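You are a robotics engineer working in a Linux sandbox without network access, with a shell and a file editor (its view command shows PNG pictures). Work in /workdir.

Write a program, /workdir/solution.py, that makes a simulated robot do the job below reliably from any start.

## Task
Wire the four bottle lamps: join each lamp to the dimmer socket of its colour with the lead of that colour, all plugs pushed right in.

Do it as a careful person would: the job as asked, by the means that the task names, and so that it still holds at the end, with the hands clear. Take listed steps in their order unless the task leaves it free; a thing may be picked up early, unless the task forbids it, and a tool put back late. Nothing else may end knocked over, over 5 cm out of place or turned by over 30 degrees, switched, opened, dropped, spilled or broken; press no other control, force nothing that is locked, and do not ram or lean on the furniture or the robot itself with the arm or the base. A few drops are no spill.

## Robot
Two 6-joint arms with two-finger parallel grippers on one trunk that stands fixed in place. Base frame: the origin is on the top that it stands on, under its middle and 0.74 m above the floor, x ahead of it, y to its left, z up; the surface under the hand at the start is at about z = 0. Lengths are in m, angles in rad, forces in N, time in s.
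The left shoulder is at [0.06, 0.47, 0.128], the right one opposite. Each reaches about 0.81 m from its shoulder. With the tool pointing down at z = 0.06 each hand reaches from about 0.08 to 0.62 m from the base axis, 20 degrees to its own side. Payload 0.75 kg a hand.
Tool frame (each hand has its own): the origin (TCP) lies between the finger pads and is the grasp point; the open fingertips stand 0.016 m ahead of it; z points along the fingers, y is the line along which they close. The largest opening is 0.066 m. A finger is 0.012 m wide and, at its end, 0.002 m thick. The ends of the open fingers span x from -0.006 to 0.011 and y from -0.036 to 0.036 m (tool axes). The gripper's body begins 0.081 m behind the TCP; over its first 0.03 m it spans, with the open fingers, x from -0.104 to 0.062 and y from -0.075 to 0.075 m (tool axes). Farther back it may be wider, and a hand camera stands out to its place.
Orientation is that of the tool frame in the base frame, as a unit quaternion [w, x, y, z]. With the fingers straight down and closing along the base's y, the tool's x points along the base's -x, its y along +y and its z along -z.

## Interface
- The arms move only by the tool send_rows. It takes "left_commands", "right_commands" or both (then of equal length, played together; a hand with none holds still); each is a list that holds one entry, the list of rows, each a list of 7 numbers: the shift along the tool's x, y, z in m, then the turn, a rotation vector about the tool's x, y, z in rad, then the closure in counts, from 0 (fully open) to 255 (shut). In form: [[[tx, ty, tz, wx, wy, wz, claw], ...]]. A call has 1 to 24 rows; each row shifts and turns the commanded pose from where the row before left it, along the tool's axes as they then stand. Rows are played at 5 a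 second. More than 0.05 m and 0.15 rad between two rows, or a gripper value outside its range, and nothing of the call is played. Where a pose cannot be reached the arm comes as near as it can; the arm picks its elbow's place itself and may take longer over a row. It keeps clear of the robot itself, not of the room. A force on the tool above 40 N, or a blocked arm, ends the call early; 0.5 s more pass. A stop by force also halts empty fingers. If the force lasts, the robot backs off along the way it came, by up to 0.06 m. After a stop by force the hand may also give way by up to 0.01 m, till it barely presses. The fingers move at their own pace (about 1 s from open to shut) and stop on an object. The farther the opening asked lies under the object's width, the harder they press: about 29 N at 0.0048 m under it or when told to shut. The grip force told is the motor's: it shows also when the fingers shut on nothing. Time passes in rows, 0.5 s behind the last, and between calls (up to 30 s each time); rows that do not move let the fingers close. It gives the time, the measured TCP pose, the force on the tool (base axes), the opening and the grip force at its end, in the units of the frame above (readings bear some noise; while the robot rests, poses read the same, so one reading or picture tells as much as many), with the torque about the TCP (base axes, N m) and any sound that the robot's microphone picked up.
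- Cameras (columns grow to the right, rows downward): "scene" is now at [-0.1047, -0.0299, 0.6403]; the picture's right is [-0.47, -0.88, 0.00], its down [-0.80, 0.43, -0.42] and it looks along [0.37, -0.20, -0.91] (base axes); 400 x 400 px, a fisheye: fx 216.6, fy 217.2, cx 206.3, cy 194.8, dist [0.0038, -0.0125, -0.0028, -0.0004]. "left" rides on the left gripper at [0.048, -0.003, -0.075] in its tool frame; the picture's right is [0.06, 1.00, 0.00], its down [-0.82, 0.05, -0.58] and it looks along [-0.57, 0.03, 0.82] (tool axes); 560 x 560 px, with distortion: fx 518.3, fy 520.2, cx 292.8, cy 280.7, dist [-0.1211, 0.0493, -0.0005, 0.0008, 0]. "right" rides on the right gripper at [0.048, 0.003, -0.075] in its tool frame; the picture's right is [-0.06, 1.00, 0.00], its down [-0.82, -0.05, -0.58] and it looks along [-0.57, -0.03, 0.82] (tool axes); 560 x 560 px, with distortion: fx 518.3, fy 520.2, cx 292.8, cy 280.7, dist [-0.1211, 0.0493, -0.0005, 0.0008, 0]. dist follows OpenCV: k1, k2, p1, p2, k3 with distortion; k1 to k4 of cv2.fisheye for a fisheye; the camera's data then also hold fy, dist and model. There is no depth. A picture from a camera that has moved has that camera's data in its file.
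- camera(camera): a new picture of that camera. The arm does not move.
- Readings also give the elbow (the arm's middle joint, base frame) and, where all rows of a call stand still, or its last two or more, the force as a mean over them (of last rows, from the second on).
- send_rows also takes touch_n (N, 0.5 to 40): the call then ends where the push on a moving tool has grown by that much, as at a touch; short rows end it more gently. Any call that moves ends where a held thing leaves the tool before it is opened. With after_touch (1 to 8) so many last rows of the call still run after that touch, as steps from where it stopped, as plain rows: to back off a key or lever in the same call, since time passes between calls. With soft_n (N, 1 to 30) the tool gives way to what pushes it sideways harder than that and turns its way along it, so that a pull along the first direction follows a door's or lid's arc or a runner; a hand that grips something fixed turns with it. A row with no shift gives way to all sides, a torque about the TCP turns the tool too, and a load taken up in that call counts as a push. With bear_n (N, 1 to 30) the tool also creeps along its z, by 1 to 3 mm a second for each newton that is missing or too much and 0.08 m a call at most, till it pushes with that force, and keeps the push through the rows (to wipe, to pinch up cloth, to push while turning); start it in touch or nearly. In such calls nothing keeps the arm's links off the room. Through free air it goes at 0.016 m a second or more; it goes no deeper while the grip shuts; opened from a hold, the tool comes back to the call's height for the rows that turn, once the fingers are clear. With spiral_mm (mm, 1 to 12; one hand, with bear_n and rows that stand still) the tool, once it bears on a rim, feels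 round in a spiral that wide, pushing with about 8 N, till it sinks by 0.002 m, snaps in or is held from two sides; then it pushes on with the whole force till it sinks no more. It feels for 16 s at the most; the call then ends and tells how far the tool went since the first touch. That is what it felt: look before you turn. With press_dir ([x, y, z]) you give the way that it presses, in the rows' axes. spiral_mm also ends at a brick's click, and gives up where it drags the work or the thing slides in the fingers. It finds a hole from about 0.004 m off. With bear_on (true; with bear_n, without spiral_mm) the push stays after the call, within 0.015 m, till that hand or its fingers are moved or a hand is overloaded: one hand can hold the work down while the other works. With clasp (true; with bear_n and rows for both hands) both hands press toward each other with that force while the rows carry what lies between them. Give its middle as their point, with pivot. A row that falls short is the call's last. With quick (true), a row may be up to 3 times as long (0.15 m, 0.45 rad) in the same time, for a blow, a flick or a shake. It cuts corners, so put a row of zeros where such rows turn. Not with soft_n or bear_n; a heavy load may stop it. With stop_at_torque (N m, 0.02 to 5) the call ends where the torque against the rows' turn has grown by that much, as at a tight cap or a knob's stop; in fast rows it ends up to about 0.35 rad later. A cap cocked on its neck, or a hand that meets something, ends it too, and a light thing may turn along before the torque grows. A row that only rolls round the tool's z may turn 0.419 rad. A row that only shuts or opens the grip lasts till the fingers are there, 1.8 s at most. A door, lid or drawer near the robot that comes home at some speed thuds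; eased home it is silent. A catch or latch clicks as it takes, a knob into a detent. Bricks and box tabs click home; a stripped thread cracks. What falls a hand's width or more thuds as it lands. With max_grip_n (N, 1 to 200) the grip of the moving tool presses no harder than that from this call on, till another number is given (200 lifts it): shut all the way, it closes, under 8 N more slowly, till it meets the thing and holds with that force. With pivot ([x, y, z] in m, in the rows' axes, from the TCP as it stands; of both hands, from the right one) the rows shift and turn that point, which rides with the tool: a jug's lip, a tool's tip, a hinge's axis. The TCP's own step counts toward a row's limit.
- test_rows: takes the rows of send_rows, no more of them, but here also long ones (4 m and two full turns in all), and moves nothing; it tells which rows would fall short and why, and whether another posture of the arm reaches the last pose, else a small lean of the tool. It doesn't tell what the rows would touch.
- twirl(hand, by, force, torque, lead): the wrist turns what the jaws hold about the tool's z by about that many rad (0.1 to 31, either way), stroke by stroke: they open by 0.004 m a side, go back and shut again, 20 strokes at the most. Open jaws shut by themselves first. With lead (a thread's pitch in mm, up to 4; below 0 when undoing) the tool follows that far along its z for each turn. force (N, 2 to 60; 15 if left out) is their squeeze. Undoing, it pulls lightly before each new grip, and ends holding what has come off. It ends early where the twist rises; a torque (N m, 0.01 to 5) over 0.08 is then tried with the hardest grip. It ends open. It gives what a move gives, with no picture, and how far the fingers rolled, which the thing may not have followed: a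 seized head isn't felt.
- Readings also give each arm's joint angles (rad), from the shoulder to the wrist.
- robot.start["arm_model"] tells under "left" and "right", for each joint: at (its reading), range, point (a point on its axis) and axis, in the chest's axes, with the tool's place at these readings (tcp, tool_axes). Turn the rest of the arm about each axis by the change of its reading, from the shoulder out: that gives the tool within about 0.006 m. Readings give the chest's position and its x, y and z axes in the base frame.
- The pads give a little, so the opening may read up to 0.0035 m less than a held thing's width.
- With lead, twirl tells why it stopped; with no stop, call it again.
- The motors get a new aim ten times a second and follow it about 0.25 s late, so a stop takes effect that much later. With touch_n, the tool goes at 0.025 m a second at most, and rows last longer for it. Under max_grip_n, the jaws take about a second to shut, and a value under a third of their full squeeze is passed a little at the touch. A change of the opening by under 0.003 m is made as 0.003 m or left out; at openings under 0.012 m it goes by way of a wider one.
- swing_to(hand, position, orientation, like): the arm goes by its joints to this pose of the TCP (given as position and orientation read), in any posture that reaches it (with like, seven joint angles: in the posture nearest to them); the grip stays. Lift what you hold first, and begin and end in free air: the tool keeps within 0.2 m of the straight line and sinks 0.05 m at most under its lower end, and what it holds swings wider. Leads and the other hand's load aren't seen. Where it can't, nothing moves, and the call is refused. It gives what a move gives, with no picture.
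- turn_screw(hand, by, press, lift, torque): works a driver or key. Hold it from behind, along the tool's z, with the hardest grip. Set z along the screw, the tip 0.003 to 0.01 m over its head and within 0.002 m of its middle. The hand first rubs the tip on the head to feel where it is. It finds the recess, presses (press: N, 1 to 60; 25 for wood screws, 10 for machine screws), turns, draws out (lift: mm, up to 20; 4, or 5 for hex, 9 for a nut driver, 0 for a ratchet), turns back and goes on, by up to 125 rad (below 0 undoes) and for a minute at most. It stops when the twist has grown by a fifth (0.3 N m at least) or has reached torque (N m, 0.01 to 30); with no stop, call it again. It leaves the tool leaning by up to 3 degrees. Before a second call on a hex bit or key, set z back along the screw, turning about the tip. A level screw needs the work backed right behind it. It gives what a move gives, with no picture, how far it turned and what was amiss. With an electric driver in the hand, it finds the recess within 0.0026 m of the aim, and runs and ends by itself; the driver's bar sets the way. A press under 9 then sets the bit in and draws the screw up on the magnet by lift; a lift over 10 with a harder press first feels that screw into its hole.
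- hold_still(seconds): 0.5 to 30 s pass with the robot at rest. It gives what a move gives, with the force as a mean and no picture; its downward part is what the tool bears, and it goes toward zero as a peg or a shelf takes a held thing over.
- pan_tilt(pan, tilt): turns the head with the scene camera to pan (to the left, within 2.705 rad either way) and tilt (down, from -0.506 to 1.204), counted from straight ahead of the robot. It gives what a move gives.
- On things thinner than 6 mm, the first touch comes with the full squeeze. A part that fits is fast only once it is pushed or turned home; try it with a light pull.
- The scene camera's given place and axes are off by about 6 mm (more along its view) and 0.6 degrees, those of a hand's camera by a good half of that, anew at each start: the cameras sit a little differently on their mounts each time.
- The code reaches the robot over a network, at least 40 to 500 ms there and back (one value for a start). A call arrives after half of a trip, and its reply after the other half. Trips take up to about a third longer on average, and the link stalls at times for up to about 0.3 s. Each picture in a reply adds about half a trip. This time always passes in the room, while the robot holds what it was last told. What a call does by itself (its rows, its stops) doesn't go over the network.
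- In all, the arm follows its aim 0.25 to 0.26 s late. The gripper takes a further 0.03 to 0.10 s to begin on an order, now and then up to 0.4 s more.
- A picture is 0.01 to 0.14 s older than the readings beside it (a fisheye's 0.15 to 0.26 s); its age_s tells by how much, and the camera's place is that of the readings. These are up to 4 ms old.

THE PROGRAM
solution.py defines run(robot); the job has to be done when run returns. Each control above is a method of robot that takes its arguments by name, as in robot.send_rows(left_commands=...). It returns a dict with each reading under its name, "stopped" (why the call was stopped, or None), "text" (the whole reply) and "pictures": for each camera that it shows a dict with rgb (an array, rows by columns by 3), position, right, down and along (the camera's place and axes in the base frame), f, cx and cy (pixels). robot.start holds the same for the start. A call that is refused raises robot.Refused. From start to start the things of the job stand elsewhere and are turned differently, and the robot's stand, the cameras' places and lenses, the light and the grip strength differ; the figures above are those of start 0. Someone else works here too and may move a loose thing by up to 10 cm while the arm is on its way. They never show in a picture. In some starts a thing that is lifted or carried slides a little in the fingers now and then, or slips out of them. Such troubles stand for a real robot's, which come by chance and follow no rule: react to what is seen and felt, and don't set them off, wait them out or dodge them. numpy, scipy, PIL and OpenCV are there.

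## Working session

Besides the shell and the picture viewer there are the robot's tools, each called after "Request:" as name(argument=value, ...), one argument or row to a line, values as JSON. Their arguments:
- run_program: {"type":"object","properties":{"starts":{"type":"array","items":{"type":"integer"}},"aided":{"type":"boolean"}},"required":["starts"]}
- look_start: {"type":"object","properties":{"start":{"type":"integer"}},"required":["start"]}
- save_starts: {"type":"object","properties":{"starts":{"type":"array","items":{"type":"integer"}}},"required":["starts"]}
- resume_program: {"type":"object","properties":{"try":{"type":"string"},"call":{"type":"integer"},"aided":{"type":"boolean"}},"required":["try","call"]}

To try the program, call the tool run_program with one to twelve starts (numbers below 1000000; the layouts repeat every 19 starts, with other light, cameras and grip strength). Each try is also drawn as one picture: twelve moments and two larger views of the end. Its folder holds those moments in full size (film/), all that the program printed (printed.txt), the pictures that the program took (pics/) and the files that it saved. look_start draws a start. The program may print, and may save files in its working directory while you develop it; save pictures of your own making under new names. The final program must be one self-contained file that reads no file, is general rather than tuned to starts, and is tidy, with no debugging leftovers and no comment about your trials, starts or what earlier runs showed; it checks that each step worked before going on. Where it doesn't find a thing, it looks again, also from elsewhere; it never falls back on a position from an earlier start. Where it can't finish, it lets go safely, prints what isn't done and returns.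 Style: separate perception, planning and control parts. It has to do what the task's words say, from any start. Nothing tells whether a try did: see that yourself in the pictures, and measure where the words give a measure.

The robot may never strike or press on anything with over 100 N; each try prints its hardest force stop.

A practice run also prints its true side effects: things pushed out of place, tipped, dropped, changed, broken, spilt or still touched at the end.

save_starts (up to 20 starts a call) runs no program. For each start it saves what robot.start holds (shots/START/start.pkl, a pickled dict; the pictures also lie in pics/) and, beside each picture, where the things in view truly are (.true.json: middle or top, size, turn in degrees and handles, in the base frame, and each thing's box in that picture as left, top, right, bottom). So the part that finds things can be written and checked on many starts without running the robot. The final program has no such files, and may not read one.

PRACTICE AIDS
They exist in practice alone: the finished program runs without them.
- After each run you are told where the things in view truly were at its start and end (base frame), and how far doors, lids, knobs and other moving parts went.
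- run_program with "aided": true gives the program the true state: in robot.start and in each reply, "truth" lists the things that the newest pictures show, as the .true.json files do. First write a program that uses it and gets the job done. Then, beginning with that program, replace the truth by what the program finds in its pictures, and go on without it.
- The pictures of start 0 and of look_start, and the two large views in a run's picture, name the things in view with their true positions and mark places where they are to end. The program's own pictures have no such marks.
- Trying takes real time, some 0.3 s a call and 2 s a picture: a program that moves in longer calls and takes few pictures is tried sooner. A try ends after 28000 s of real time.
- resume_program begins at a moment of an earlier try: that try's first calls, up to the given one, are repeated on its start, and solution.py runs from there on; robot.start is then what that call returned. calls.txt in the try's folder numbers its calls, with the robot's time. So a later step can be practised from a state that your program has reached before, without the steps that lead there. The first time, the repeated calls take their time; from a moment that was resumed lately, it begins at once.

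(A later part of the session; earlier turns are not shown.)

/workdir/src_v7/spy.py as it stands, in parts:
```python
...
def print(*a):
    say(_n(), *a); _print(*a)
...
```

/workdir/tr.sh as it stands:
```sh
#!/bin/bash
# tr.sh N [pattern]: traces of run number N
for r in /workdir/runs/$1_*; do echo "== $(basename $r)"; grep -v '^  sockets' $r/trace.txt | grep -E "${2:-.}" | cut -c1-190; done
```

Request:
run_program(
  starts=[41006],
  aided=false,
)

```text
start 41006: the program ran to its end; ended at 687 s after 491 calls; force stops 0; side effects: none; picture: runs/034_start41006/film.png
truly, at the start (base frame, m): pink lead middle [0.209, -0.062, 0.003]; yellow lead middle [0.227, -0.205, 0.003]; yellow plug middle [0.339, -0.185, 0.006], turned -105.0 degrees; yellow plug middle [0.315, -0.278, 0.006], turned -105.0 degrees; blue lead middle [0.268, -0.4, 0.003]; blue plug middle [0.345, -0.323, 0.006], turned -73.0 degrees; blue plug middle [0.386, -0.41, 0.006], turned -71.0 degrees; green lead middle [0.259, -0.422, 0.004]; green plug middle [0.363, -0.364, 0.006], turned -83.0 degrees; green plug middle [0.36, -0.459, 0.006], turned -81.0 degrees; sorter base middle [0.315, 0.39, 0.051], turned -90.0 degrees; coin sorter leaflet middle [0.584, 0.39, 0.133], turned -90.0 degrees; green coin tube middle [0.208, 0.498, 0.035], turned 90.0 degrees; purple coin tube middle [0.208, 0.444, 0.035], turned 90.0 degrees; pink coin tube middle [0.208, 0.39, 0.035], turned 90.0 degrees; tube holder middle [0.208, 0.39, 0.007], turned -90.0 degrees
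truly, at the end (base frame, m): pink lead middle [0.314, -0.09, 0.021]; pink plug middle [0.406, -0.192, 0.032], turned -91.0 degrees; yellow lead middle [0.305, -0.114, 0.016]; yellow plug middle [0.407, -0.075, 0.032], turned -90.0 degrees; yellow plug middle [0.406, -0.156, 0.032], turned -90.0 degrees; blue lead middle [0.305, -0.311, 0.016]; blue plug middle [0.407, -0.264, 0.032], turned -90.0 degrees; blue plug middle [0.407, -0.345, 0.032], turned -90.0 degrees; green lead middle [0.314, -0.33, 0.02]; green plug middle [0.406, -0.228, 0.033], turned -90.0 degrees; sorter base middle [0.315, 0.39, 0.051], turned -90.0 degrees; coin sorter leaflet middle [0.584, 0.39, 0.133], turned -90.0 degrees; green coin tube middle [0.208, 0.498, 0.035], turned 90.0 degrees; purple coin tube middle [0.208, 0.444, 0.035], turned 90.0 degrees; pink coin tube middle [0.208, 0.39, 0.035], turned 90.0 degrees; tube holder middle [0.208, 0.39, 0.007], turned -90.0 degrees
All four lamps are wired to the dimmer.
```

```bash
cd /workdir && ./tr.sh 034 'STEP|push|ARM' && cat > solution.py <<'E'
def run(robot):
    s = robot.start
    print("stopped:", s.get("stopped"), "| pos", s["right_position"], "| force", s["right_force"], "| width", s["right_gripper_width"])
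    print([l for l in s.get("text", "").splitlines() if l.startswith(("heard", "stopped"))])
E
```

```text
== 034_start41006
  STEP yellow lamp plug run 0.00 open 26 tilt 40 flip 0 cost 0.00 turn 0 [-2.  0.] [ 343.2 -196.6]
  [74] push OK roll 0 [-1.6 -0.2 -0.2] -> [11.   0.6  0.2] 5 7 13 19 17
  STEP pink dimmer MOVE run 0.14 open 18 tilt 0 flip 0 cost 0.04 turn 0 [0. 0.] [ 209.2 -123.9] -> [ 237.1 -271.1]
  STEP pink dimmer plug run 0.00 open 26 tilt 40 flip 0 cost 0.00 turn 0 [-2.  0.] [ 302.8 -159.8]
  [153] push OK roll 0 [-2.2  0.1 -0.3] -> [11.   0.5  1. ] 5 7 12 12 17 13
  STEP yellow dimmer plug run 0.00 open 26 tilt 40 flip 0 cost 0.00 turn 0 [-2.  0.] [ 331.6 -280.3]
  [198] push OK roll 0 [-1.9 -1.4  0.1] -> [10.7  0.7 -0. ] 5 9 13 14 13
  STEP green lamp plug run 0.00 open 30 tilt 40 flip 0 cost 0.10 turn 12 [-2.  0.] [ 356.9 -470.3]
  [245] push OK roll -12 [-2.4  0.8  0.1] -> [12.7  0.6  1.9] 6 11 15 20 24 31
  STEP blue lamp MOVE run 0.13 open 12 tilt 0 flip 0 cost 0.24 turn 0 [0.  2.8] [ 258.2 -457.3] -> [ 214.9 -376.4]
  STEP green dimmer plug run 0.00 open 26 tilt 40 flip 0 cost 0.00 turn 0 [-2.  0.] [ 347.5 -361.1]
  [326] push OK roll 0 [-2.6  0.3  0.9] -> [10.8  0.8  1.7] 4 8 12 12 18 19 28
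  STEP blue lamp plug run 0.00 open 26 tilt 40 flip 0 cost 0.00 turn 0 [-2.  0.] [ 342.4 -404. ]
  [370] push OK roll 0 [-2.  -0.4  0.1] -> [11.1  0.5  0.1] 7 10 15 19 26
  STEP blue dimmer plug run 0.00 open 26 tilt 40 flip 0 cost 0.00 turn 0 [-2.  0.] [ 354.6 -325.3]
  [417] push OK roll 0 [-1.9  1.4  0.4] -> [11.2  0.8  0.1] 5 10 12 15 21 15
  STEP pink lamp plug run 0.00 open 33 tilt 40 flip 0 cost 0.30 turn 24 [-2.  0.] [234.7 -72.8]
  [468] push OK roll 0 [-2.   0.6 -0.2] -> [14. -0. -0.] 5 4 11 9 17 22 17
```

Request:
resume_program(
  try="033_start41006",
  call=251,
)

```text
start 41006: the program ran to its end; ended at 348 s after 0 calls; force stops 0; side effects: bl green lead b is still touched; picture: runs/035_start41006/film.png
truly, at the start (base frame, m): pink lead middle [0.209, -0.062, 0.003]; yellow lead middle [0.227, -0.205, 0.003]; yellow plug middle [0.339, -0.185, 0.006], turned -105.0 degrees; yellow plug middle [0.315, -0.278, 0.006], turned -105.0 degrees; blue lead middle [0.268, -0.4, 0.003]; blue plug middle [0.345, -0.323, 0.006], turned -73.0 degrees; blue plug middle [0.386, -0.41, 0.006], turned -71.0 degrees; green lead middle [0.259, -0.422, 0.004]; green plug middle [0.363, -0.364, 0.006], turned -83.0 degrees; green plug middle [0.36, -0.459, 0.006], turned -81.0 degrees; sorter base middle [0.315, 0.39, 0.051], turned -90.0 degrees; coin sorter leaflet middle [0.584, 0.39, 0.133], turned -90.0 degrees; green coin tube middle [0.208, 0.498, 0.035], turned 90.0 degrees; purple coin tube middle [0.208, 0.444, 0.035], turned 90.0 degrees; pink coin tube middle [0.208, 0.39, 0.035], turned 90.0 degrees; tube holder middle [0.208, 0.39, 0.007], turned -90.0 degrees
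truly, at the end (base frame, m): pink lead middle [0.255, -0.19, 0.01]; yellow lead middle [0.305, -0.114, 0.016]; blue lead middle [0.268, -0.4, 0.003]; blue plug middle [0.386, -0.41, 0.006], turned -71.0 degrees; green lead middle [0.284, -0.412, 0.012]; green plug middle [0.406, -0.434, 0.033], turned -92.0 degrees; sorter base middle [0.315, 0.39, 0.051], turned -90.0 degrees; coin sorter leaflet middle [0.584, 0.39, 0.133], turned -90.0 degrees; green coin tube middle [0.208, 0.498, 0.035], turned 90.0 degrees; purple coin tube middle [0.208, 0.444, 0.035], turned 90.0 degrees; pink coin tube middle [0.208, 0.39, 0.035], turned 90.0 degrees; tube holder middle [0.208, 0.39, 0.007], turned -90.0 degrees; blue coin tube middle [0.208, 0.336, 0.035], turned 90.0 degrees; yellow coin tube middle [0.208, 0.282, 0.035], turned 90.0 degrees; bottle-top hopper middle [0.235, 0.175, 0.028], turned 90.0 degrees
stopped: None | pos [0.3945, -0.4397, 0.043] | force [10.6, 0.8, -3.8] | width 0.0106
[]
```

Request:
resume_program(
  try="033_start41006",
  call=250,
)

```text
start 41006: the program ran to its end; ended at 347 s after 0 calls; force stops 0; side effects: bl green lead b is still touched; picture: runs/036_start41006/film.png
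truly, at the start (base frame, m): pink lead middle [0.209, -0.062, 0.003]; yellow lead middle [0.227, -0.205, 0.003]; yellow plug middle [0.339, -0.185, 0.006], turned -105.0 degrees; yellow plug middle [0.315, -0.278, 0.006], turned -105.0 degrees; blue lead middle [0.268, -0.4, 0.003]; blue plug middle [0.345, -0.323, 0.006], turned -73.0 degrees; blue plug middle [0.386, -0.41, 0.006], turned -71.0 degrees; green lead middle [0.259, -0.422, 0.004]; green plug middle [0.363, -0.364, 0.006], turned -83.0 degrees; green plug middle [0.36, -0.459, 0.006], turned -81.0 degrees; sorter base middle [0.315, 0.39, 0.051], turned -90.0 degrees; coin sorter leaflet middle [0.584, 0.39, 0.133], turned -90.0 degrees; green coin tube middle [0.208, 0.498, 0.035], turned 90.0 degrees; purple coin tube middle [0.208, 0.444, 0.035], turned 90.0 degrees; pink coin tube middle [0.208, 0.39, 0.035], turned 90.0 degrees; tube holder middle [0.208, 0.39, 0.007], turned -90.0 degrees
truly, at the end (base frame, m): pink lead middle [0.255, -0.19, 0.01]; yellow lead middle [0.305, -0.114, 0.016]; blue lead middle [0.268, -0.4, 0.003]; blue plug middle [0.386, -0.41, 0.006], turned -71.0 degrees; green lead middle [0.284, -0.412, 0.013]; green plug middle [0.406, -0.435, 0.033], turned -91.0 degrees; sorter base middle [0.315, 0.39, 0.051], turned -90.0 degrees; coin sorter leaflet middle [0.584, 0.39, 0.133], turned -90.0 degrees; green coin tube middle [0.208, 0.498, 0.035], turned 90.0 degrees; purple coin tube middle [0.208, 0.444, 0.035], turned 90.0 degrees; pink coin tube middle [0.208, 0.39, 0.035], turned 90.0 degrees; tube holder middle [0.208, 0.39, 0.007], turned -90.0 degrees; blue coin tube middle [0.208, 0.336, 0.035], turned 90.0 degrees; yellow coin tube middle [0.208,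 0.282, 0.035], turned 90.0 degrees; bottle-top hopper middle [0.235, 0.175, 0.028], turned 90.0 degrees
stopped: None | pos [0.3945, -0.4397, 0.043] | force [-35.3, -3.5, 0.3] | width 0.0106
['heard: snap']
```

Request:
resume_program(
  try="033_start41006",
  call=365,
)

```text
start 41006: the program ran to its end; ended at 522 s after 0 calls; force stops 1, the hardest at 40 N; side effects: bl blue lead a is still touched; picture: runs/037_start41006/film.png
truly, at the start (base frame, m): pink lead middle [0.209, -0.062, 0.003]; yellow lead middle [0.227, -0.205, 0.003]; yellow plug middle [0.339, -0.185, 0.006], turned -105.0 degrees; yellow plug middle [0.315, -0.278, 0.006], turned -105.0 degrees; blue lead middle [0.268, -0.4, 0.003]; blue plug middle [0.345, -0.323, 0.006], turned -73.0 degrees; blue plug middle [0.386, -0.41, 0.006], turned -71.0 degrees; green lead middle [0.259, -0.422, 0.004]; green plug middle [0.363, -0.364, 0.006], turned -83.0 degrees; green plug middle [0.36, -0.459, 0.006], turned -81.0 degrees; sorter base middle [0.315, 0.39, 0.051], turned -90.0 degrees; coin sorter leaflet middle [0.584, 0.39, 0.133], turned -90.0 degrees; green coin tube middle [0.208, 0.498, 0.035], turned 90.0 degrees; purple coin tube middle [0.208, 0.444, 0.035], turned 90.0 degrees; pink coin tube middle [0.208, 0.39, 0.035], turned 90.0 degrees; tube holder middle [0.208, 0.39, 0.007], turned -90.0 degrees
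truly, at the end (base frame, m): pink lead middle [0.255, -0.19, 0.01]; yellow lead middle [0.305, -0.114, 0.016]; blue lead middle [0.296, -0.354, 0.011]; blue plug middle [0.407, -0.264, 0.033], turned -91.0 degrees; green lead middle [0.306, -0.37, 0.011]; sorter base middle [0.315, 0.39, 0.051], turned -90.0 degrees; coin sorter leaflet middle [0.584, 0.39, 0.133], turned -90.0 degrees; green coin tube middle [0.208, 0.498, 0.035], turned 90.0 degrees; purple coin tube middle [0.208, 0.444, 0.035], turned 90.0 degrees; pink coin tube middle [0.208, 0.39, 0.035], turned 90.0 degrees; tube holder middle [0.208, 0.39, 0.007], turned -90.0 degrees; blue coin tube middle [0.208, 0.336, 0.035], turned 90.0 degrees; yellow coin tube middle [0.208, 0.282, 0.035], turned 90.0 degrees; bottle-top hopper middle [0.235, 0.175, 0.028], turned 90.0 degrees
stopped: None | pos [0.396, -0.2728, 0.0418] | force [-1.1, 3.8, 0.3] | width 0.0102
[]
```

Request:
resume_program(
  try="033_start41006",
  call=353,
)

```text
start 41006: the program ran to its end; ended at 508 s after 0 calls; force stops 1, the hardest at 40 N; side effects: bl blue lead a is still touched; picture: runs/038_start41006/film.png
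truly, at the start (base frame, m): pink lead middle [0.209, -0.062, 0.003]; yellow lead middle [0.227, -0.205, 0.003]; yellow plug middle [0.339, -0.185, 0.006], turned -105.0 degrees; yellow plug middle [0.315, -0.278, 0.006], turned -105.0 degrees; blue lead middle [0.268, -0.4, 0.003]; blue plug middle [0.345, -0.323, 0.006], turned -73.0 degrees; blue plug middle [0.386, -0.41, 0.006], turned -71.0 degrees; green lead middle [0.259, -0.422, 0.004]; green plug middle [0.363, -0.364, 0.006], turned -83.0 degrees; green plug middle [0.36, -0.459, 0.006], turned -81.0 degrees; sorter base middle [0.315, 0.39, 0.051], turned -90.0 degrees; coin sorter leaflet middle [0.584, 0.39, 0.133], turned -90.0 degrees; green coin tube middle [0.208, 0.498, 0.035], turned 90.0 degrees; purple coin tube middle [0.208, 0.444, 0.035], turned 90.0 degrees; pink coin tube middle [0.208, 0.39, 0.035], turned 90.0 degrees; tube holder middle [0.208, 0.39, 0.007], turned -90.0 degrees
truly, at the end (base frame, m): pink lead middle [0.255, -0.19, 0.01]; pink plug middle [0.406, -0.192, 0.032], turned -90.0 degrees; yellow lead middle [0.305, -0.114, 0.016]; blue lead middle [0.271, -0.369, 0.02]; blue plug middle [0.351, -0.267, 0.043], turned -91.0 degrees; green lead middle [0.296, -0.383, 0.011]; green plug middle [0.387, -0.356, 0.006], turned -112.0 degrees; sorter base middle [0.315, 0.39, 0.051], turned -90.0 degrees; coin sorter leaflet middle [0.584, 0.39, 0.133], turned -90.0 degrees; green coin tube middle [0.208, 0.498, 0.035], turned 90.0 degrees; purple coin tube middle [0.208, 0.444, 0.035], turned 90.0 degrees; pink coin tube middle [0.208, 0.39, 0.035], turned 90.0 degrees; tube holder middle [0.208, 0.39, 0.007], turned -90.0 degrees; blue coin tube middle [0.208, 0.336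, 0.035], turned 90.0 degrees; yellow coin tube middle [0.208, 0.282, 0.035], turned 90.0 degrees; bottle-top hopper middle [0.235, 0.175, 0.028], turned 90.0 degrees
stopped: None | pos [0.3446, -0.2688, 0.0557] | force [0.7, 0.6, 3.9] | width 0.0102
[]
```

Request:
resume_program(
  try="033_start41006",
  call=290,
)

```text
start 41006: the program ran to its end; ended at 408 s after 0 calls; force stops 1, the hardest at 40 N; side effects: none; picture: runs/039_start41006/film.png
truly, at the start (base frame, m): pink lead middle [0.209, -0.062, 0.003]; yellow lead middle [0.227, -0.205, 0.003]; yellow plug middle [0.339, -0.185, 0.006], turned -105.0 degrees; yellow plug middle [0.315, -0.278, 0.006], turned -105.0 degrees; blue lead middle [0.268, -0.4, 0.003]; blue plug middle [0.345, -0.323, 0.006], turned -73.0 degrees; blue plug middle [0.386, -0.41, 0.006], turned -71.0 degrees; green lead middle [0.259, -0.422, 0.004]; green plug middle [0.363, -0.364, 0.006], turned -83.0 degrees; green plug middle [0.36, -0.459, 0.006], turned -81.0 degrees; sorter base middle [0.315, 0.39, 0.051], turned -90.0 degrees; coin sorter leaflet middle [0.584, 0.39, 0.133], turned -90.0 degrees; green coin tube middle [0.208, 0.498, 0.035], turned 90.0 degrees; purple coin tube middle [0.208, 0.444, 0.035], turned 90.0 degrees; pink coin tube middle [0.208, 0.39, 0.035], turned 90.0 degrees; tube holder middle [0.208, 0.39, 0.007], turned -90.0 degrees
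truly, at the end (base frame, m): pink lead middle [0.255, -0.19, 0.01]; yellow lead middle [0.305, -0.114, 0.016]; blue lead middle [0.236, -0.429, 0.003]; green lead middle [0.285, -0.414, 0.012]; sorter base middle [0.315, 0.39, 0.051], turned -90.0 degrees; coin sorter leaflet middle [0.584, 0.39, 0.133], turned -90.0 degrees; green coin tube middle [0.208, 0.498, 0.035], turned 90.0 degrees; purple coin tube middle [0.208, 0.444, 0.035], turned 90.0 degrees; pink coin tube middle [0.208, 0.39, 0.035], turned 90.0 degrees; tube holder middle [0.208, 0.39, 0.007], turned -90.0 degrees; blue coin tube middle [0.208, 0.336, 0.035], turned 90.0 degrees; yellow coin tube middle [0.208, 0.282, 0.035], turned 90.0 degrees; bottle-top hopper middle [0.235, 0.175, 0.028], turned 90.0 degrees
stopped: stopped in row 4 (right hand): the force on the tool passed its limit at 40 N (the readings are from after the stop) (hand on the robot's body); the commanded pose is now the measured one | pos [0.2082, -0.4658, 0.0942] | force [-1.0, 2.5, 1.7] | width 0.0564
["stopped in row 4 (right hand): the force on the tool passed its limit at 40 N (the readings are from after the stop) (hand on the robot's body); the commanded pose is now the measured one"]
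```

View /workdir/runs/039_start41006/film.png

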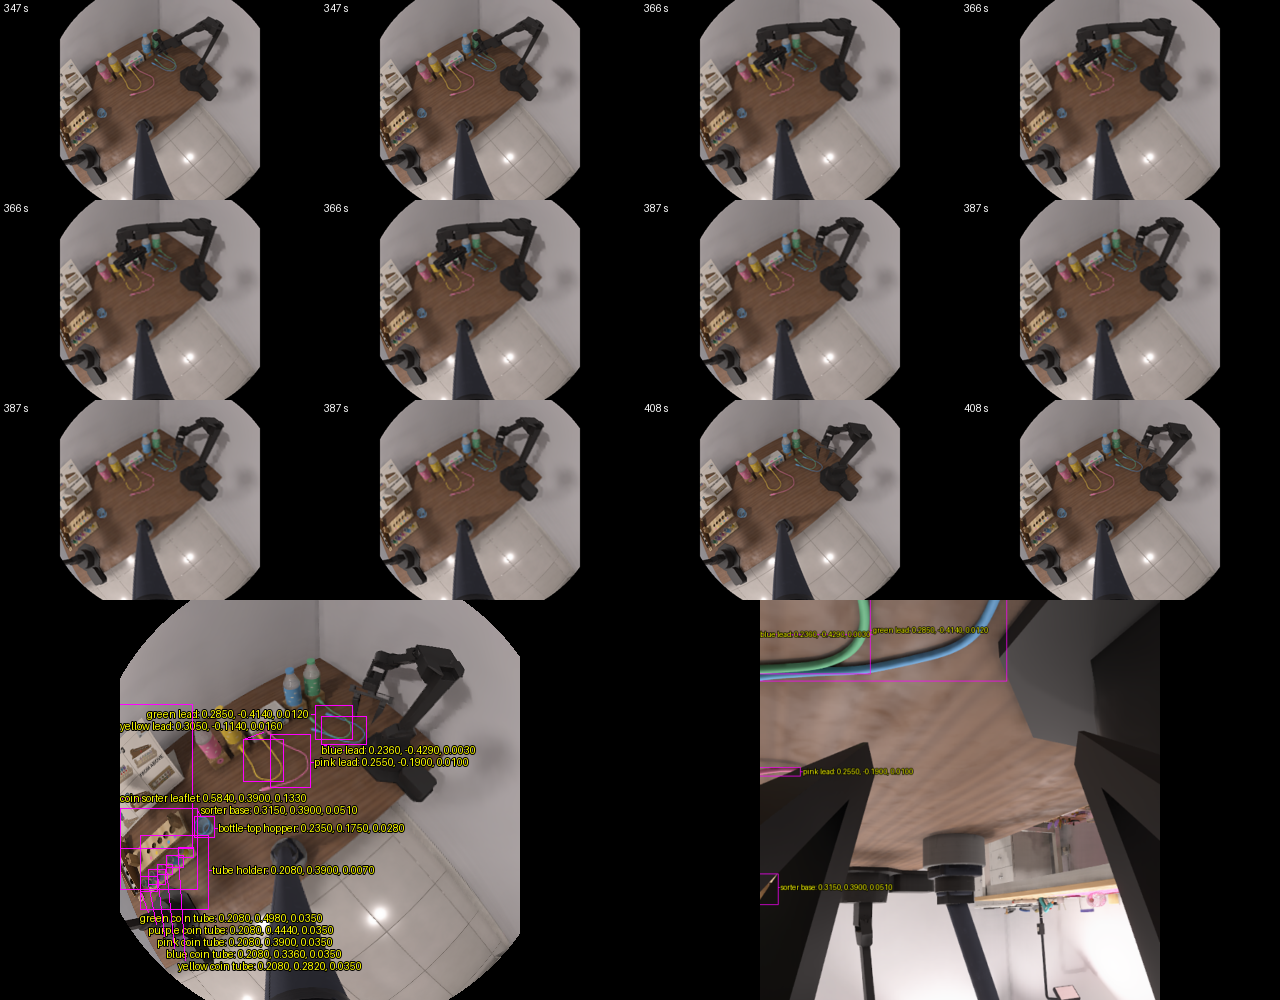

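```bash
cd /workdir && cat src/c_planning.py
```

```text
# --------------------------------------------------------------------------
# Planning
# --------------------------------------------------------------------------

WAIST_LIMIT = 1.32          # beyond this turn the arm meets the robot's own frame
ELBOW_RANGE = (0.35, 2.98)  # neither stretched nor folded onto itself
WRIST_BEND = 0.14           # a straighter wrist would whirl the forearm round
ELBOW_RADIUS = 0.045
PAD = np.array([0.002, 0.0, 0.012])     # where the fingers hold a plug
PIN_TIP = np.array([PLUG_HALF + PIN_LENGTH, 0.0, 0.0])
HOVER = 0.025               # height over a grip at which the hand looks again
RELEASE = 0.022             # opening that lets go of a plug in its socket
CARRY = 0.05                # height at which a plug passes over the others


def box_points(x, y, z, step=0.014):
    grids = [np.linspace(lo, hi, int(np.ceil((hi - lo) / step)) + 1) for lo, hi in (x, y, z)]
    points = np.stack(np.meshgrid(*grids, indexing="ij"), -1)
    shell = np.ones(points.shape[:3], bool)
    shell[1:-1, 1:-1, 1:-1] = False
    return points[shell]


HAND_BODY = np.vstack([
    box_points((-0.03, 0.03), (-0.075, 0.075), (-0.111, -0.081)),      # finger rail
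    box_points((0.03, 0.062), (-0.025, 0.025), (-0.111, -0.075)),      # camera
    box_points((-0.104, -0.03), (-0.023, 0.023), (-0.14, -0.092)),     # bracket
    box_points((-0.115, -0.104), (-0.023, 0.023), (-0.14, -0.115)),
    box_points((-0.04, 0.04), (-0.04, 0.04), (-0.24, -0.125), 0.027)])  # wrist


def finger_points(opening, held=None):
    """Points on both fingers, which are wedges, and on a plug that they hold."""
    points = []
    for back in (0.0, 0.005, 0.01, 0.017, 0.025, 0.035, 0.048, 0.062, 0.078):
        for x in np.linspace(-0.003 - 0.25 * back, 0.007 + 0.2 * back, 3):
            for y in (0.0, 0.002 + 0.42 * back):
                points += [(x, side * (opening / 2 + y), TIP_CORNER[2] - back) for side in (-1, 1)]
    if held is not None:
        points += list(apply(held, box_points((0, PIN_TIP[0]), (-0.004, 0.004), (-0.004, 0.004))))
    return np.array(points)


def gripping(frame, tilt, flip=False):
    """The tool's pose for taking the plug or cord that has this frame, with
    the fingertips as deep as the table lets them go."""
    dip = -np.arcsin(frame[2, 0])
    yaw = yaw_of(frame[:3, 0])
    tool = tool_pose((0, 0, 0), yaw + np.pi * flip, tilt + (dip if flip else -dip))
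    tips = apply(tool, [(-0.003, 0, TIP_CORNER[2]), (TIP_CORNER[0], 0, TIP_CORNER[2])])
    height = max(frame[2, 3] - PLUG_RADIUS, 0) + 0.0003 - tips[:, 2].min()
    return shifted(tool, np.r_[frame[:2, 3] - apply(tool, PAD)[:2], height])


def presenting(socket, held, gap, dip=0.0, rise=0.0):
    """The tool's pose that has the held plug's pin so far before a socket."""
    return socket @ level((-gap, 0, rise), 0, dip) @ pose(place=-PIN_TIP) @ np.linalg.inv(held)


def inspecting(socket, held):
    """Before a socket, dipped so that the plug shows against the table."""
    return presenting(socket, held, 0.045, np.radians(18), 0.004)


class Room:
    """What the hand has to keep clear of."""

    BOTTLE = ([0.0, 0.145, 0.19, 0.21], [0.032, 0.032, 0.016, 0.016])   # heights, radii
    ROW_HEIGHT = 0.066

    def __init__(self, row, foot, doubt=0.0):
        self.row, self.foot, self.doubt = row, foot, doubt
        self.seated = []
        self.table, self.clutter = None, []

    def update(self, table, seated):
        """Small strange things count as low, wide ones as walls, and both may
        overhang.  A low thing may also stand wherever the table was not seen."""
        self.table, self.seated = table, seated
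        clutter = table.clutter & (np.linalg.norm((table.places - self.foot)[..., :2], axis=2) > FOOT[0] + 0.02)
        parts = ndimage.label(clutter)[0]
        wide = (np.bincount(parts.ravel(), table.seen.ravel()) * table.CELL ** 2 > 0.007)[parts]
        low = np.minimum(table.distances(clutter & ~wide) - 0.02, table.distances(~table.seen) - 0.003)
        self.clutter = [(low, 0.065), (table.distances(clutter & wide) - 0.02, 0.3)]

    def clearance(self, points):
        """Distance of each point from the nearest thing, but for the table."""
        row = self.row
        x, y, z = within(row.frame, points).T
        outside = np.array([-x, np.maximum(row.ends[0] - y, y - row.ends[1]), z - self.ROW_HEIGHT])
        gaps = [np.linalg.norm(np.maximum(outside, 0), axis=0) + np.minimum(outside.max(0), 0)]
        radial = np.hypot(x[:, None] - row.bottles[:, 0], y[:, None] - row.bottles[:, 1]).min(1)
        gaps.append(np.maximum(radial - np.interp(z, *self.BOTTLE), z - self.BOTTLE[0][-1]))
        for frame in self.seated:
            along, side, up = within(frame, points).T
            behind = np.maximum(-2 * PLUG_HALF - along, 0)
            gaps.append(np.linalg.norm([behind, side, up], axis=0) - PLUG_RADIUS)
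        for distances, height in self.clutter:
            gaps.append(np.maximum(distances[self.table.cells(points)], z - height))
        foot = np.maximum(np.linalg.norm((points - self.foot)[:, :2], axis=1) - FOOT[0], z - FOOT[1])
        return np.minimum(np.min(gaps, 0) - self.doubt, foot + 0.008)

    def gap(self, tool, fingers):
        """The room that the hand has to spare."""
        body = apply(tool, HAND_BODY)
        return min(body[:, 2].min() - 0.011, self.clearance(body).min() - 0.005,
                   self.clearance(apply(tool, fingers)).min())

    def admits(self, tool, fingers, margin=0.004):
        return self.gap(tool, fingers) > margin


def steps(start, goal, shift, turn):
    """Poses on the straight way from start to goal, at most so far apart."""
    gap = difference(goal, start)
    count = int(np.ceil(max(np.linalg.norm(gap[:3]) / shift, np.linalg.norm(gap[3:]) / turn, 1e-6)))
    return [between(start, goal, (k + 1) / count) for k in range(count)]


def leeway(body, q):
    """How far each joint is from the nearer end of its useful range.  The
    shoulder's ends where the elbow would swing out to the wall."""
    chain = body.chain
    low, high = chain.low + 0.04, chain.high - 0.04
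    low[[0, 2, 4]] = -WAIST_LIMIT, ELBOW_RANGE[0], WRIST_BEND
    high[[0, 2]] = WAIST_LIMIT, ELBOW_RANGE[1]
    spare = np.minimum(q - low, high - q)
    to_wall = (chain.side_room - ELBOW_RADIUS) / chain.upper_arm[2] - chain.outward * np.sin(q[..., :2]).prod(-1)
    spare[..., 1] = np.minimum(spare[..., 1], to_wall)
    return spare


def in_reach(body, poses):
    """Whether the arm takes all these poses with ease."""
    return bool((leeway(body, body.posture(poses)) > [0.015, 0.02, 0.02, 0.1, 0.12, 0.1]).all())


def trace(body, q, poses, spare=0.0):
    """Joint angles for each pose in turn, or None if the arm can't follow
    with that much to spare."""
    path = body.posture(poses)
    smooth = np.abs(np.diff(np.vstack([q, path]), axis=0)) < 0.7
    roomy = leeway(body, path) > np.minimum(spare, leeway(body, q) - 0.002)
    return list(path) if (smooth & roomy).all() else None


def passable(body, room, q, corners, fingers):
    """The joint angles at the end of a free way through these poses, or None.
    A way that begins too near to something may not come nearer."""
    start = body.tool(q)
    poses = [p for a, b in zip([start] + corners, corners) for p in steps(a, b, 0.02, 0.11)]
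    path = trace(body, q, poses, 0.01)
    if path is None:
        return None
    widest = room.gap(start, fingers)
    for tool in poses:
        gap = room.gap(tool, fingers)
        if gap < min(0.004, widest - 0.003):
            return None
        widest = max(widest, gap)
    return path[-1] if gap > 0.002 else None


def route(body, room, q, goal, fingers):
    """A free way to the goal with the fewest corners: these and the joint
    angles at its end.  None if there is none."""
    row, start = room.row, body.tool(q)
    corners = [shifted(tool, up * UP - away * row.inward) for tool in (goal, start)
               for away, up in ((0.0, 0.04), (0.04, 0.04), (0.08, 0.06), (0.0, max(0.2 - tool[2, 3], 0.02)))]
    sides = np.linspace(*within(row.frame, [start[:3, 3], goal[:3, 3]])[:, 1], 5)
    corners += [tool_pose(apply(row.frame, (-0.135 - room.doubt, side, 0.12)), row.yaw, 0.0) for side in sides]
    ways = [([], q)]
    while ways:
        way, at = ways.pop(0)
        end = passable(body, room, at, [goal], fingers)
        if end is not None:
            return way + [goal], end
        ends = [passable(body, room, at, [corner], fingers) for corner in corners]
        ways += [(way + [corner], end) for corner, end in zip(corners, ends) if end is not None]
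        corners = [corner for corner, end in zip(corners, ends) if end is None]
    return None


def viewpoints(body, room, target, distance, tilts, turn=0, roll=0):
    """Tool poses from which the camera looks at the target, the best first
    (angles in degrees)."""
    options = [(abs(extra) / 15 + rank, turn + extra, tilt)
               for extra in range(-60, 61, 15) for rank, tilt in enumerate(tilts)]
    fingers = finger_points(FULL_OPENING)
    for _, yaw, tilt in sorted(options):
        tool = tool_pose((0, 0, 0), room.row.yaw + np.radians(yaw), np.radians(tilt), np.radians(roll))
        tool = shifted(tool, target - apply(tool @ body.mount, (0, 0, distance)))
        if tool[2, 3] > 0.06 and room.admits(tool, fingers, 0.015) and in_reach(body, [tool]):
            yield tool


def approach(body, room, place, held):
    """The frame of the socket at this place, rolled about its axis so that the
    hand can push the held plug in; None if no roll will do."""
    for roll in np.radians([0, 12, -12, 24, -24]):
        socket = level(place, room.row.yaw) @ motion([0, 0, 0, roll, 0, 0])
        poses = [inspecting(socket, held)] + [presenting(socket, held, gap) for gap in (0.02, -0.012)]
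        if in_reach(body, poses) and room.admits(poses[-1], finger_points(RELEASE), 0.001):
            return socket
    return None


def hanging(first, second):
    """Points along the cord between two plugs, as a smooth curve of its length."""
    t = np.linspace(0, 1, 60)[:, None]
    blend = t * t * (3 - 2 * t)
    chord = (1 - blend) * first[:3, 3] + blend * second[:3, 3]
    bulge = -3 * t * (1 - t) * ((1 - t) * first[:3, 0] + t * second[:3, 0])
    curves = chord + np.arange(0.02, 0.3, 0.01)[:, None, None] * bulge
    lengths = np.linalg.norm(np.diff(curves, axis=1), axis=2).sum(1)
    return curves[np.abs(lengths - CORD_LENGTH - 2 * PLUG_HALF).argmin()]


@dataclass(eq=False)
class End:
    """An end of a lead that has yet to go in; plug is None where the plug is hidden."""
    colour: str
    frame: np.ndarray
    plug: Plug
    socket: tuple = None

    @property
    def place(self):
        return self.frame[:3, 3]


@dataclass
class Grip:
    end: End
    frame: np.ndarray       # of the plug or the cord, x toward the pin
    run: float              # from the plug along the cord; 0 on the plug
    offset: np.ndarray      # of the fingers from that frame
    opening: float
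    tilt: float
    flip: bool
    cost: float

    @property
    def tool(self):
        return gripping(self.frame @ self.offset, self.tilt, self.flip)

    def held(self, tool):
        """The frame in the tool's axes once the closing fingers have drawn it into line."""
        frame = np.linalg.inv(tool) @ self.frame @ pose(self.offset[:3, :3])
        frame[1, 3] = 0.0
        return frame @ pose(place=(0.0015, 0, -0.0005))     # closing squeezes it forward a little


@dataclass
class Step:
    """Take a grip, then plug in or, given a way, lay the lead down at its end."""
    grip: Grip
    way: list = None


class Planner:
    """Chooses the next step: a plug that can go in as it lies, else a move
    that brings one to a free place within reach.  tried lists the grips that
    put no plug in."""

    MOVE_COST = 2.0
    TILTS = {40: 0.0, 30: 0.0, 20: 0.1, 47: 0.4}        # degrees: cost
    MOVE_TILTS = {15: 0.0, 30: 0.02, 0: 0.04, 42: 0.06, -15: 0.08}
    TURNS = {0: 0.0, 12: 0.1, -12: 0.1, 24: 0.3, -24: 0.3}
    SLIDES = {-0.002: 0.0, -0.007: 0.12, 0.003: 0.2}    # along the plug: cost

    def __init__(self, body, q, room, sockets, plugged, plugs, tried):
        self.body, self.q, self.room = body, q, room
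        self.table, self.row = room.table, room.row
        self.sockets, self.plugged, self.tried = sockets, plugged, tried
        self.ends = [end for colour in COLOURS for end in self.loose_ends(colour, plugs[colour])]

    def anchors(self, colour):
        """The frames of the lead's plugs that are in."""
        return [self.row.seated(self.sockets[name]) for name in self.plugged if name[0] == colour]

    def loose_ends(self, colour, plugs):
        """The lead's loose ends, each paired with the empty socket on its own side."""
        empty = [name for name in self.sockets if name[0] == colour and name not in self.plugged]
        ends = [End(colour, plug.frame, plug) for plug in plugs]
        known = [end.frame for end in ends] + self.anchors(colour) or [self.table.some_cord(colour)]
        while len(ends) < len(empty) and known[-1] is not None:
            known.append(self.table.far_end(colour, known[-1]))
            if known[-1] is not None:
                ends.append(End(colour, known[-1] @ pose(place=(0.02, 0, 0)), None))
        side = self.row.frame[:3, 1]
        ends.sort(key=lambda end: end.place @ side)
        for end, name in zip(ends, sorted(empty, key=lambda name: self.sockets[name] @ side)):
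            end.socket = name
        return ends

    def tries_at(self, place):
        return sum(np.linalg.norm((place - grip.frame[:3, 3])[:2]) < 0.015 for grip in self.tried)

    def at_row(self, place):
        return within(self.row.frame, place)[0] > -0.045

    def next_step(self):
        """Ends at the row or by an arch come early, as each plug that goes
        in leaves less room for them."""
        table, trouble = self.table, self.troubles()
        tries = Counter(grip.end.socket for grip in self.tried)
        grips = [grip for grip in map(self.plugging_grip, self.ends) if grip]
        clear = {grip.end: grip for grip in grips
                 if not table.overhung(grip.end.colour, grip.frame) or tries[grip.end.socket] % 4 == 3}

        def cost(end):
            urgent = self.at_row(end.place) or table.near_arch(end.frame, 0.024)
            if end in clear:
                own = trouble[end] + clear[end].cost
            else:
                own = min(trouble.values()) + (0 if urgent else self.MOVE_COST + (end.plug is None))
            return own - 0.6 * urgent + 0.4 * max(tries[end.socket] - 1, 0)

        for end in sorted(self.ends, key=cost):
            step = Step(clear[end]) if end in clear else self.move(end)
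            if step:
                return step
        return Step(grips[0]) if grips else None

    # ---- the order

    def troubles(self):
        """For each end, the trouble to be expected if it goes in next and the
        others follow in their best order: cords that come to lie over loose
        plugs, and leads that are drawn out from under loose ones."""
        covering = {colour: self.table.covering(colour) for colour in COLOURS}

        @lru_cache(None)
        def hindrance(end, colour, done):
            loose = [other.frame for other in self.ends if other.colour == colour and other not in done]
            frames = self.anchors(colour) + [self.row.seated(self.sockets[other.socket]) for other in done] + loose
            cord = hanging(*frames) if done and len(frames) == 2 else self.table.places[self.table.leads[colour]]
            gap = np.linalg.norm((cord - end.place)[:, :2], axis=1).min(initial=1.0)
            drawn_along = bool(loose) and colour in covering[end.colour]
            return np.clip((0.032 - gap) / 0.02, 0, 1) + 0.3 * drawn_along + 0.05 * (len(loose) == 1)

        def crossing(end, other):
            socket = self.sockets[end.socket]
            beside = (other.place - socket) @ unit(self.sockets[other.socket] - socket)
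            return np.clip((0.03 - beside) / 0.02, 0, 1)

        @lru_cache(None)
        def trouble(end, done):
            now = sum(hindrance(end, colour, frozenset(other for other in done if other.colour == colour))
                      for colour in COLOURS if colour != end.colour)
            done |= {end}
            rest = [other for other in self.ends if other not in done]
            now += sum(crossing(end, other) for other in rest if other.colour == end.colour)
            return now + min((trouble(other, done) for other in rest), default=0.0)

        return {end: trouble(end, frozenset()) for end in self.ends}

    # ---- grips

    def grips(self, end, frame, run, tilts, flips):
        """Grips on a plug or a cord whose fingertips land on bare table, or at
        least beside it; the best first."""
        found = []
        slides = {0.0: 0.0} if run else self.SLIDES
        for slide, turn in product(slides, self.TURNS):
            offset = level((slide, 0, 0), np.radians(turn))
            radius = (CORD_RADIUS if run else PLUG_RADIUS) + 0.009 * abs(offset[1, 0])
            spare = self.table.free_beside(end.colour, frame @ offset, radius) - radius
            if spare.min() < (0.003 if run else -0.002):
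                continue
            right, left = radius + np.clip(spare - 0.003, 0.0015, 0.007)
            offset = offset @ pose(place=(0, (left - right) / 2, 0))
            cost = slides[slide] + self.TURNS[turn] + np.maximum(0.006 - spare, 0).sum() / 0.01
            found += [Grip(end, frame, run, offset, left + right, np.radians(tilt), flip, cost + tilts[tilt])
                      for tilt, flip in product(tilts, flips)]
        return sorted(found, key=lambda grip: grip.cost)

    def feasible(self, grip):
        tool = grip.tool
        return (in_reach(self.body, [shifted(tool, rise * UP) for rise in (0.0, HOVER, CARRY)])
                and self.room.admits(tool, finger_points(grip.opening)))

    def goes_in(self, grip):
        place = self.sockets[grip.end.socket]
        return approach(self.body, self.room, place, grip.held(grip.tool)) is not None

    def reach(self, grip):
        """The joint angles once the grip is taken, or None if there is no way to it."""
        tool, fingers = grip.tool, finger_points(grip.opening)
        found = route(self.body, self.room, self.q, shifted(tool, CARRY * UP), fingers)
        return found and passable(self.body, self.room, found[1], [tool], fingers)

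    def plugging_grip(self, end):
        """The best grip with which the plug can go straight in, or None."""
        if not end.plug or self.tries_at(end.place) > 1:
            return None
        grips = self.grips(end, end.frame, 0.0, self.TILTS, [False])
        good = (grip for grip in grips if self.feasible(grip) and self.goes_in(grip))
        return next((grip for grip in islice(good, 4) if self.reach(grip) is not None), None)

    # ---- moves

    def holds(self, end, line):
        """Frames by which an end can be moved and their runs, from its plug along the cord."""
        table, found = self.table, []
        if end.plug and self.tries_at(end.place) < 3:
            found.append((end.frame, 0.0))
        own = table.places[table.leads[end.colour]]
        for k in range(4 if end.plug else 5, min(len(line) - 1, 25)):
            frame = cord_among(own, line[k], yaw_of(line[k - 1] - line[k + 1]))
            if frame is not None and not self.tries_at(line[k]):
                found.append((frame, k * LINK))
        return [(frame, run) for frame, run in found if not table.overhung(end.colour, frame)]

    def room_for(self, end, line):
        """A function that gives the cost of having the end's plug lie in a frame."""
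        table = self.table
        staying = table.leads[end.colour] & (table.distances(table.drawn([line[:20]])) > 0.01) | table.arches
        room = table.distances(table.others[end.colour] | table.clutter | ~table.seen)
        room = np.minimum(room, table.distances(staying) + 0.006)
        plug = np.c_[np.linspace(-0.035, 0.025, 7), np.zeros((7, 2))]

        def cost(frame):
            place = frame[:3, 3]
            free = min(room[table.cells(apply(frame, plug))].min(), 0.03)
            cramped = max(within(self.row.frame, place)[0] + 0.06, 0)
            astray = np.linalg.norm(place - self.sockets[end.socket])
            return 0.4 * astray + 4 * cramped - 8 * free + 0.1 * self.tries_at(place)

        return cost

    def spots(self, end, lying_cost):
        """Frames on free table from which the plug can go in however it turns, the best first."""
        scored = []
        for x, y, turn in product(np.arange(-0.07, -0.21, -0.02), np.arange(*self.row.ends, 0.01), (0, -0.5, 0.5)):
            frame = self.row.frame @ level((x, y, PLUG_RADIUS), turn)
            far = np.linalg.norm(frame[:3, 3] - end.place)
            twist = abs(wrap(yaw_of(frame[:3, 0]) - yaw_of(end.frame[:3, 0])))
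            if far > 0.03:
                scored.append((lying_cost(frame) + far + 0.02 * twist, frame))

        def usable(frame):
            grips = (Grip(end, frame, 0.0, level((0, 0, 0), np.radians(turn)), 0.026, np.radians(tilt), False, 0.0)
                     for turn in self.TURNS for tilt in self.TILTS)
            return any(self.feasible(grip) and self.goes_in(grip) for grip in grips)

        found = []
        for _, frame in sorted(scored, key=lambda entry: entry[0])[:300]:
            if len(found) < 8 and all(np.linalg.norm(frame[:3, 3] - other[:3, 3]) > 0.015 for other in found):
                if all(usable(frame @ level((-0.01, 0, 0), turn)) for turn in (-0.4, 0.4)):
                    found.append(frame)
        return found

    def slack(self, end, run, places):
        """Whether the cord reaches from a plug that is in to these places."""
        far = [np.linalg.norm(places - apply(anchor, (-0.04, 0, 0)), axis=-1) for anchor in self.anchors(end.colour)]
        return np.max([np.zeros(np.shape(places)[:-1])] + far, 0) < CORD_LENGTH - 0.03 - run

    def layings(self, grip, spots):
        """Ways for a hand that holds the plug, or the cord close behind it, to
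        lay it on a spot.  A plug that is hemmed in is first drawn back along its cord."""
        lift = (0.025 if grip.run else CARRY) * UP
        hemmed_in = grip.run and (self.at_row(grip.end.place) or self.table.overhung(grip.end.colour, grip.end.frame))
        back = shifted(grip.tool, 0.004 * UP - 0.05 * heading(yaw_of(grip.frame[:3, 0])))
        start = [back, shifted(back, lift)] if hemmed_in else [shifted(grip.tool, lift)]
        for spot, ease in product(spots, (0.0, 0.3) if grip.run else (0.0,)):
            laid = spot @ pose(place=(-grip.run, 0, 0))
            down = shifted(gripping(laid, grip.tilt - ease, grip.flip), 0.002 * UP)
            way = start + [shifted(down, lift + min(grip.run, 0.02) * laid[:3, 0]), down]
            pads = np.array([apply(tool, PAD) for tool in way])
            if self.slack(grip.end, grip.run, pads).all() and not (grip.run and self.over_arch(pads)):
                yield way

    def over_arch(self, places):
        """Whether a way through these places crosses a plugged cord where it stands high."""
        return self.table.arches[self.table.cells(np.linspace(places[:-1], places[1:], 100))].any()

    def tugs(self, end, holds, lying_cost):
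        """Pulls that draw the cord taut and its plug to a freer place, the best
        first: the run of the hold, and the shift."""
        shifts = np.vstack([far * heading(np.radians(np.arange(0, 360, 20))) for far in np.arange(0.03, 0.16, 0.015)])
        scored = []
        for frame, run in holds:
            goals = frame[:3, 3] + shifts
            useful = self.slack(end, run, goals) & (np.linalg.norm(end.place - goals, axis=1) > run + 0.015)
            for goal in goals[useful & self.table.seen[self.table.cells(goals)]]:
                shift, lying = goal - frame[:3, 3], level(goal, yaw_of(end.place - goal)) @ pose(place=(run, 0, 0))
                if not self.over_arch(frame[:3, 3] + [[0, 0, 0], 1.2 * shift]):
                    scored.append((lying_cost(lying) + 0.3 * np.linalg.norm(shift) + 0.3 * run, run, shift))
        return [(run, shift) for _, run, shift in sorted(scored, key=lambda entry: entry[0])]

    def move(self, end):
        """Lay the end on a good spot; where no hold is near enough to its plug
        for that, tug at the cord."""
        line = self.table.cord_from(end.colour, end.frame)
        holds, lying_cost = self.holds(end, line), self.room_for(end, line)
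        frames = {run: frame for frame, run in holds}

        @lru_cache(None)
        def reached(run):
            grips = filter(self.feasible, self.grips(end, frames[run], run, self.MOVE_TILTS, [False, True]))
            return [(grip, q) for grip in islice(grips, 5) for q in [self.reach(grip)] if q is not None]

        def works(grip, q, way):
            return (in_reach(self.body, way)
                    and passable(self.body, self.room, q, way, finger_points(grip.opening)) is not None)

        spots = self.spots(end, lying_cost)
        for run in (run for run in frames if run < 0.065):
            for grip, q in reached(run):
                for way in self.layings(grip, spots):
                    if works(grip, q, way):
                        return Step(grip, way)
        tugs = self.tugs(end, [(frame, run) for frame, run in holds if run], lying_cost)
        for run, shift in islice((tug for tug in tugs if reached(tug[0])), 300):
            for grip, q in reached(run):
                way = [shifted(grip.tool, step) for step in (0.014 * UP, shift + 0.014 * UP, shift + 0.004 * UP)]
                if works(grip, q, way):
                    return Step(grip, way)
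        return None
```

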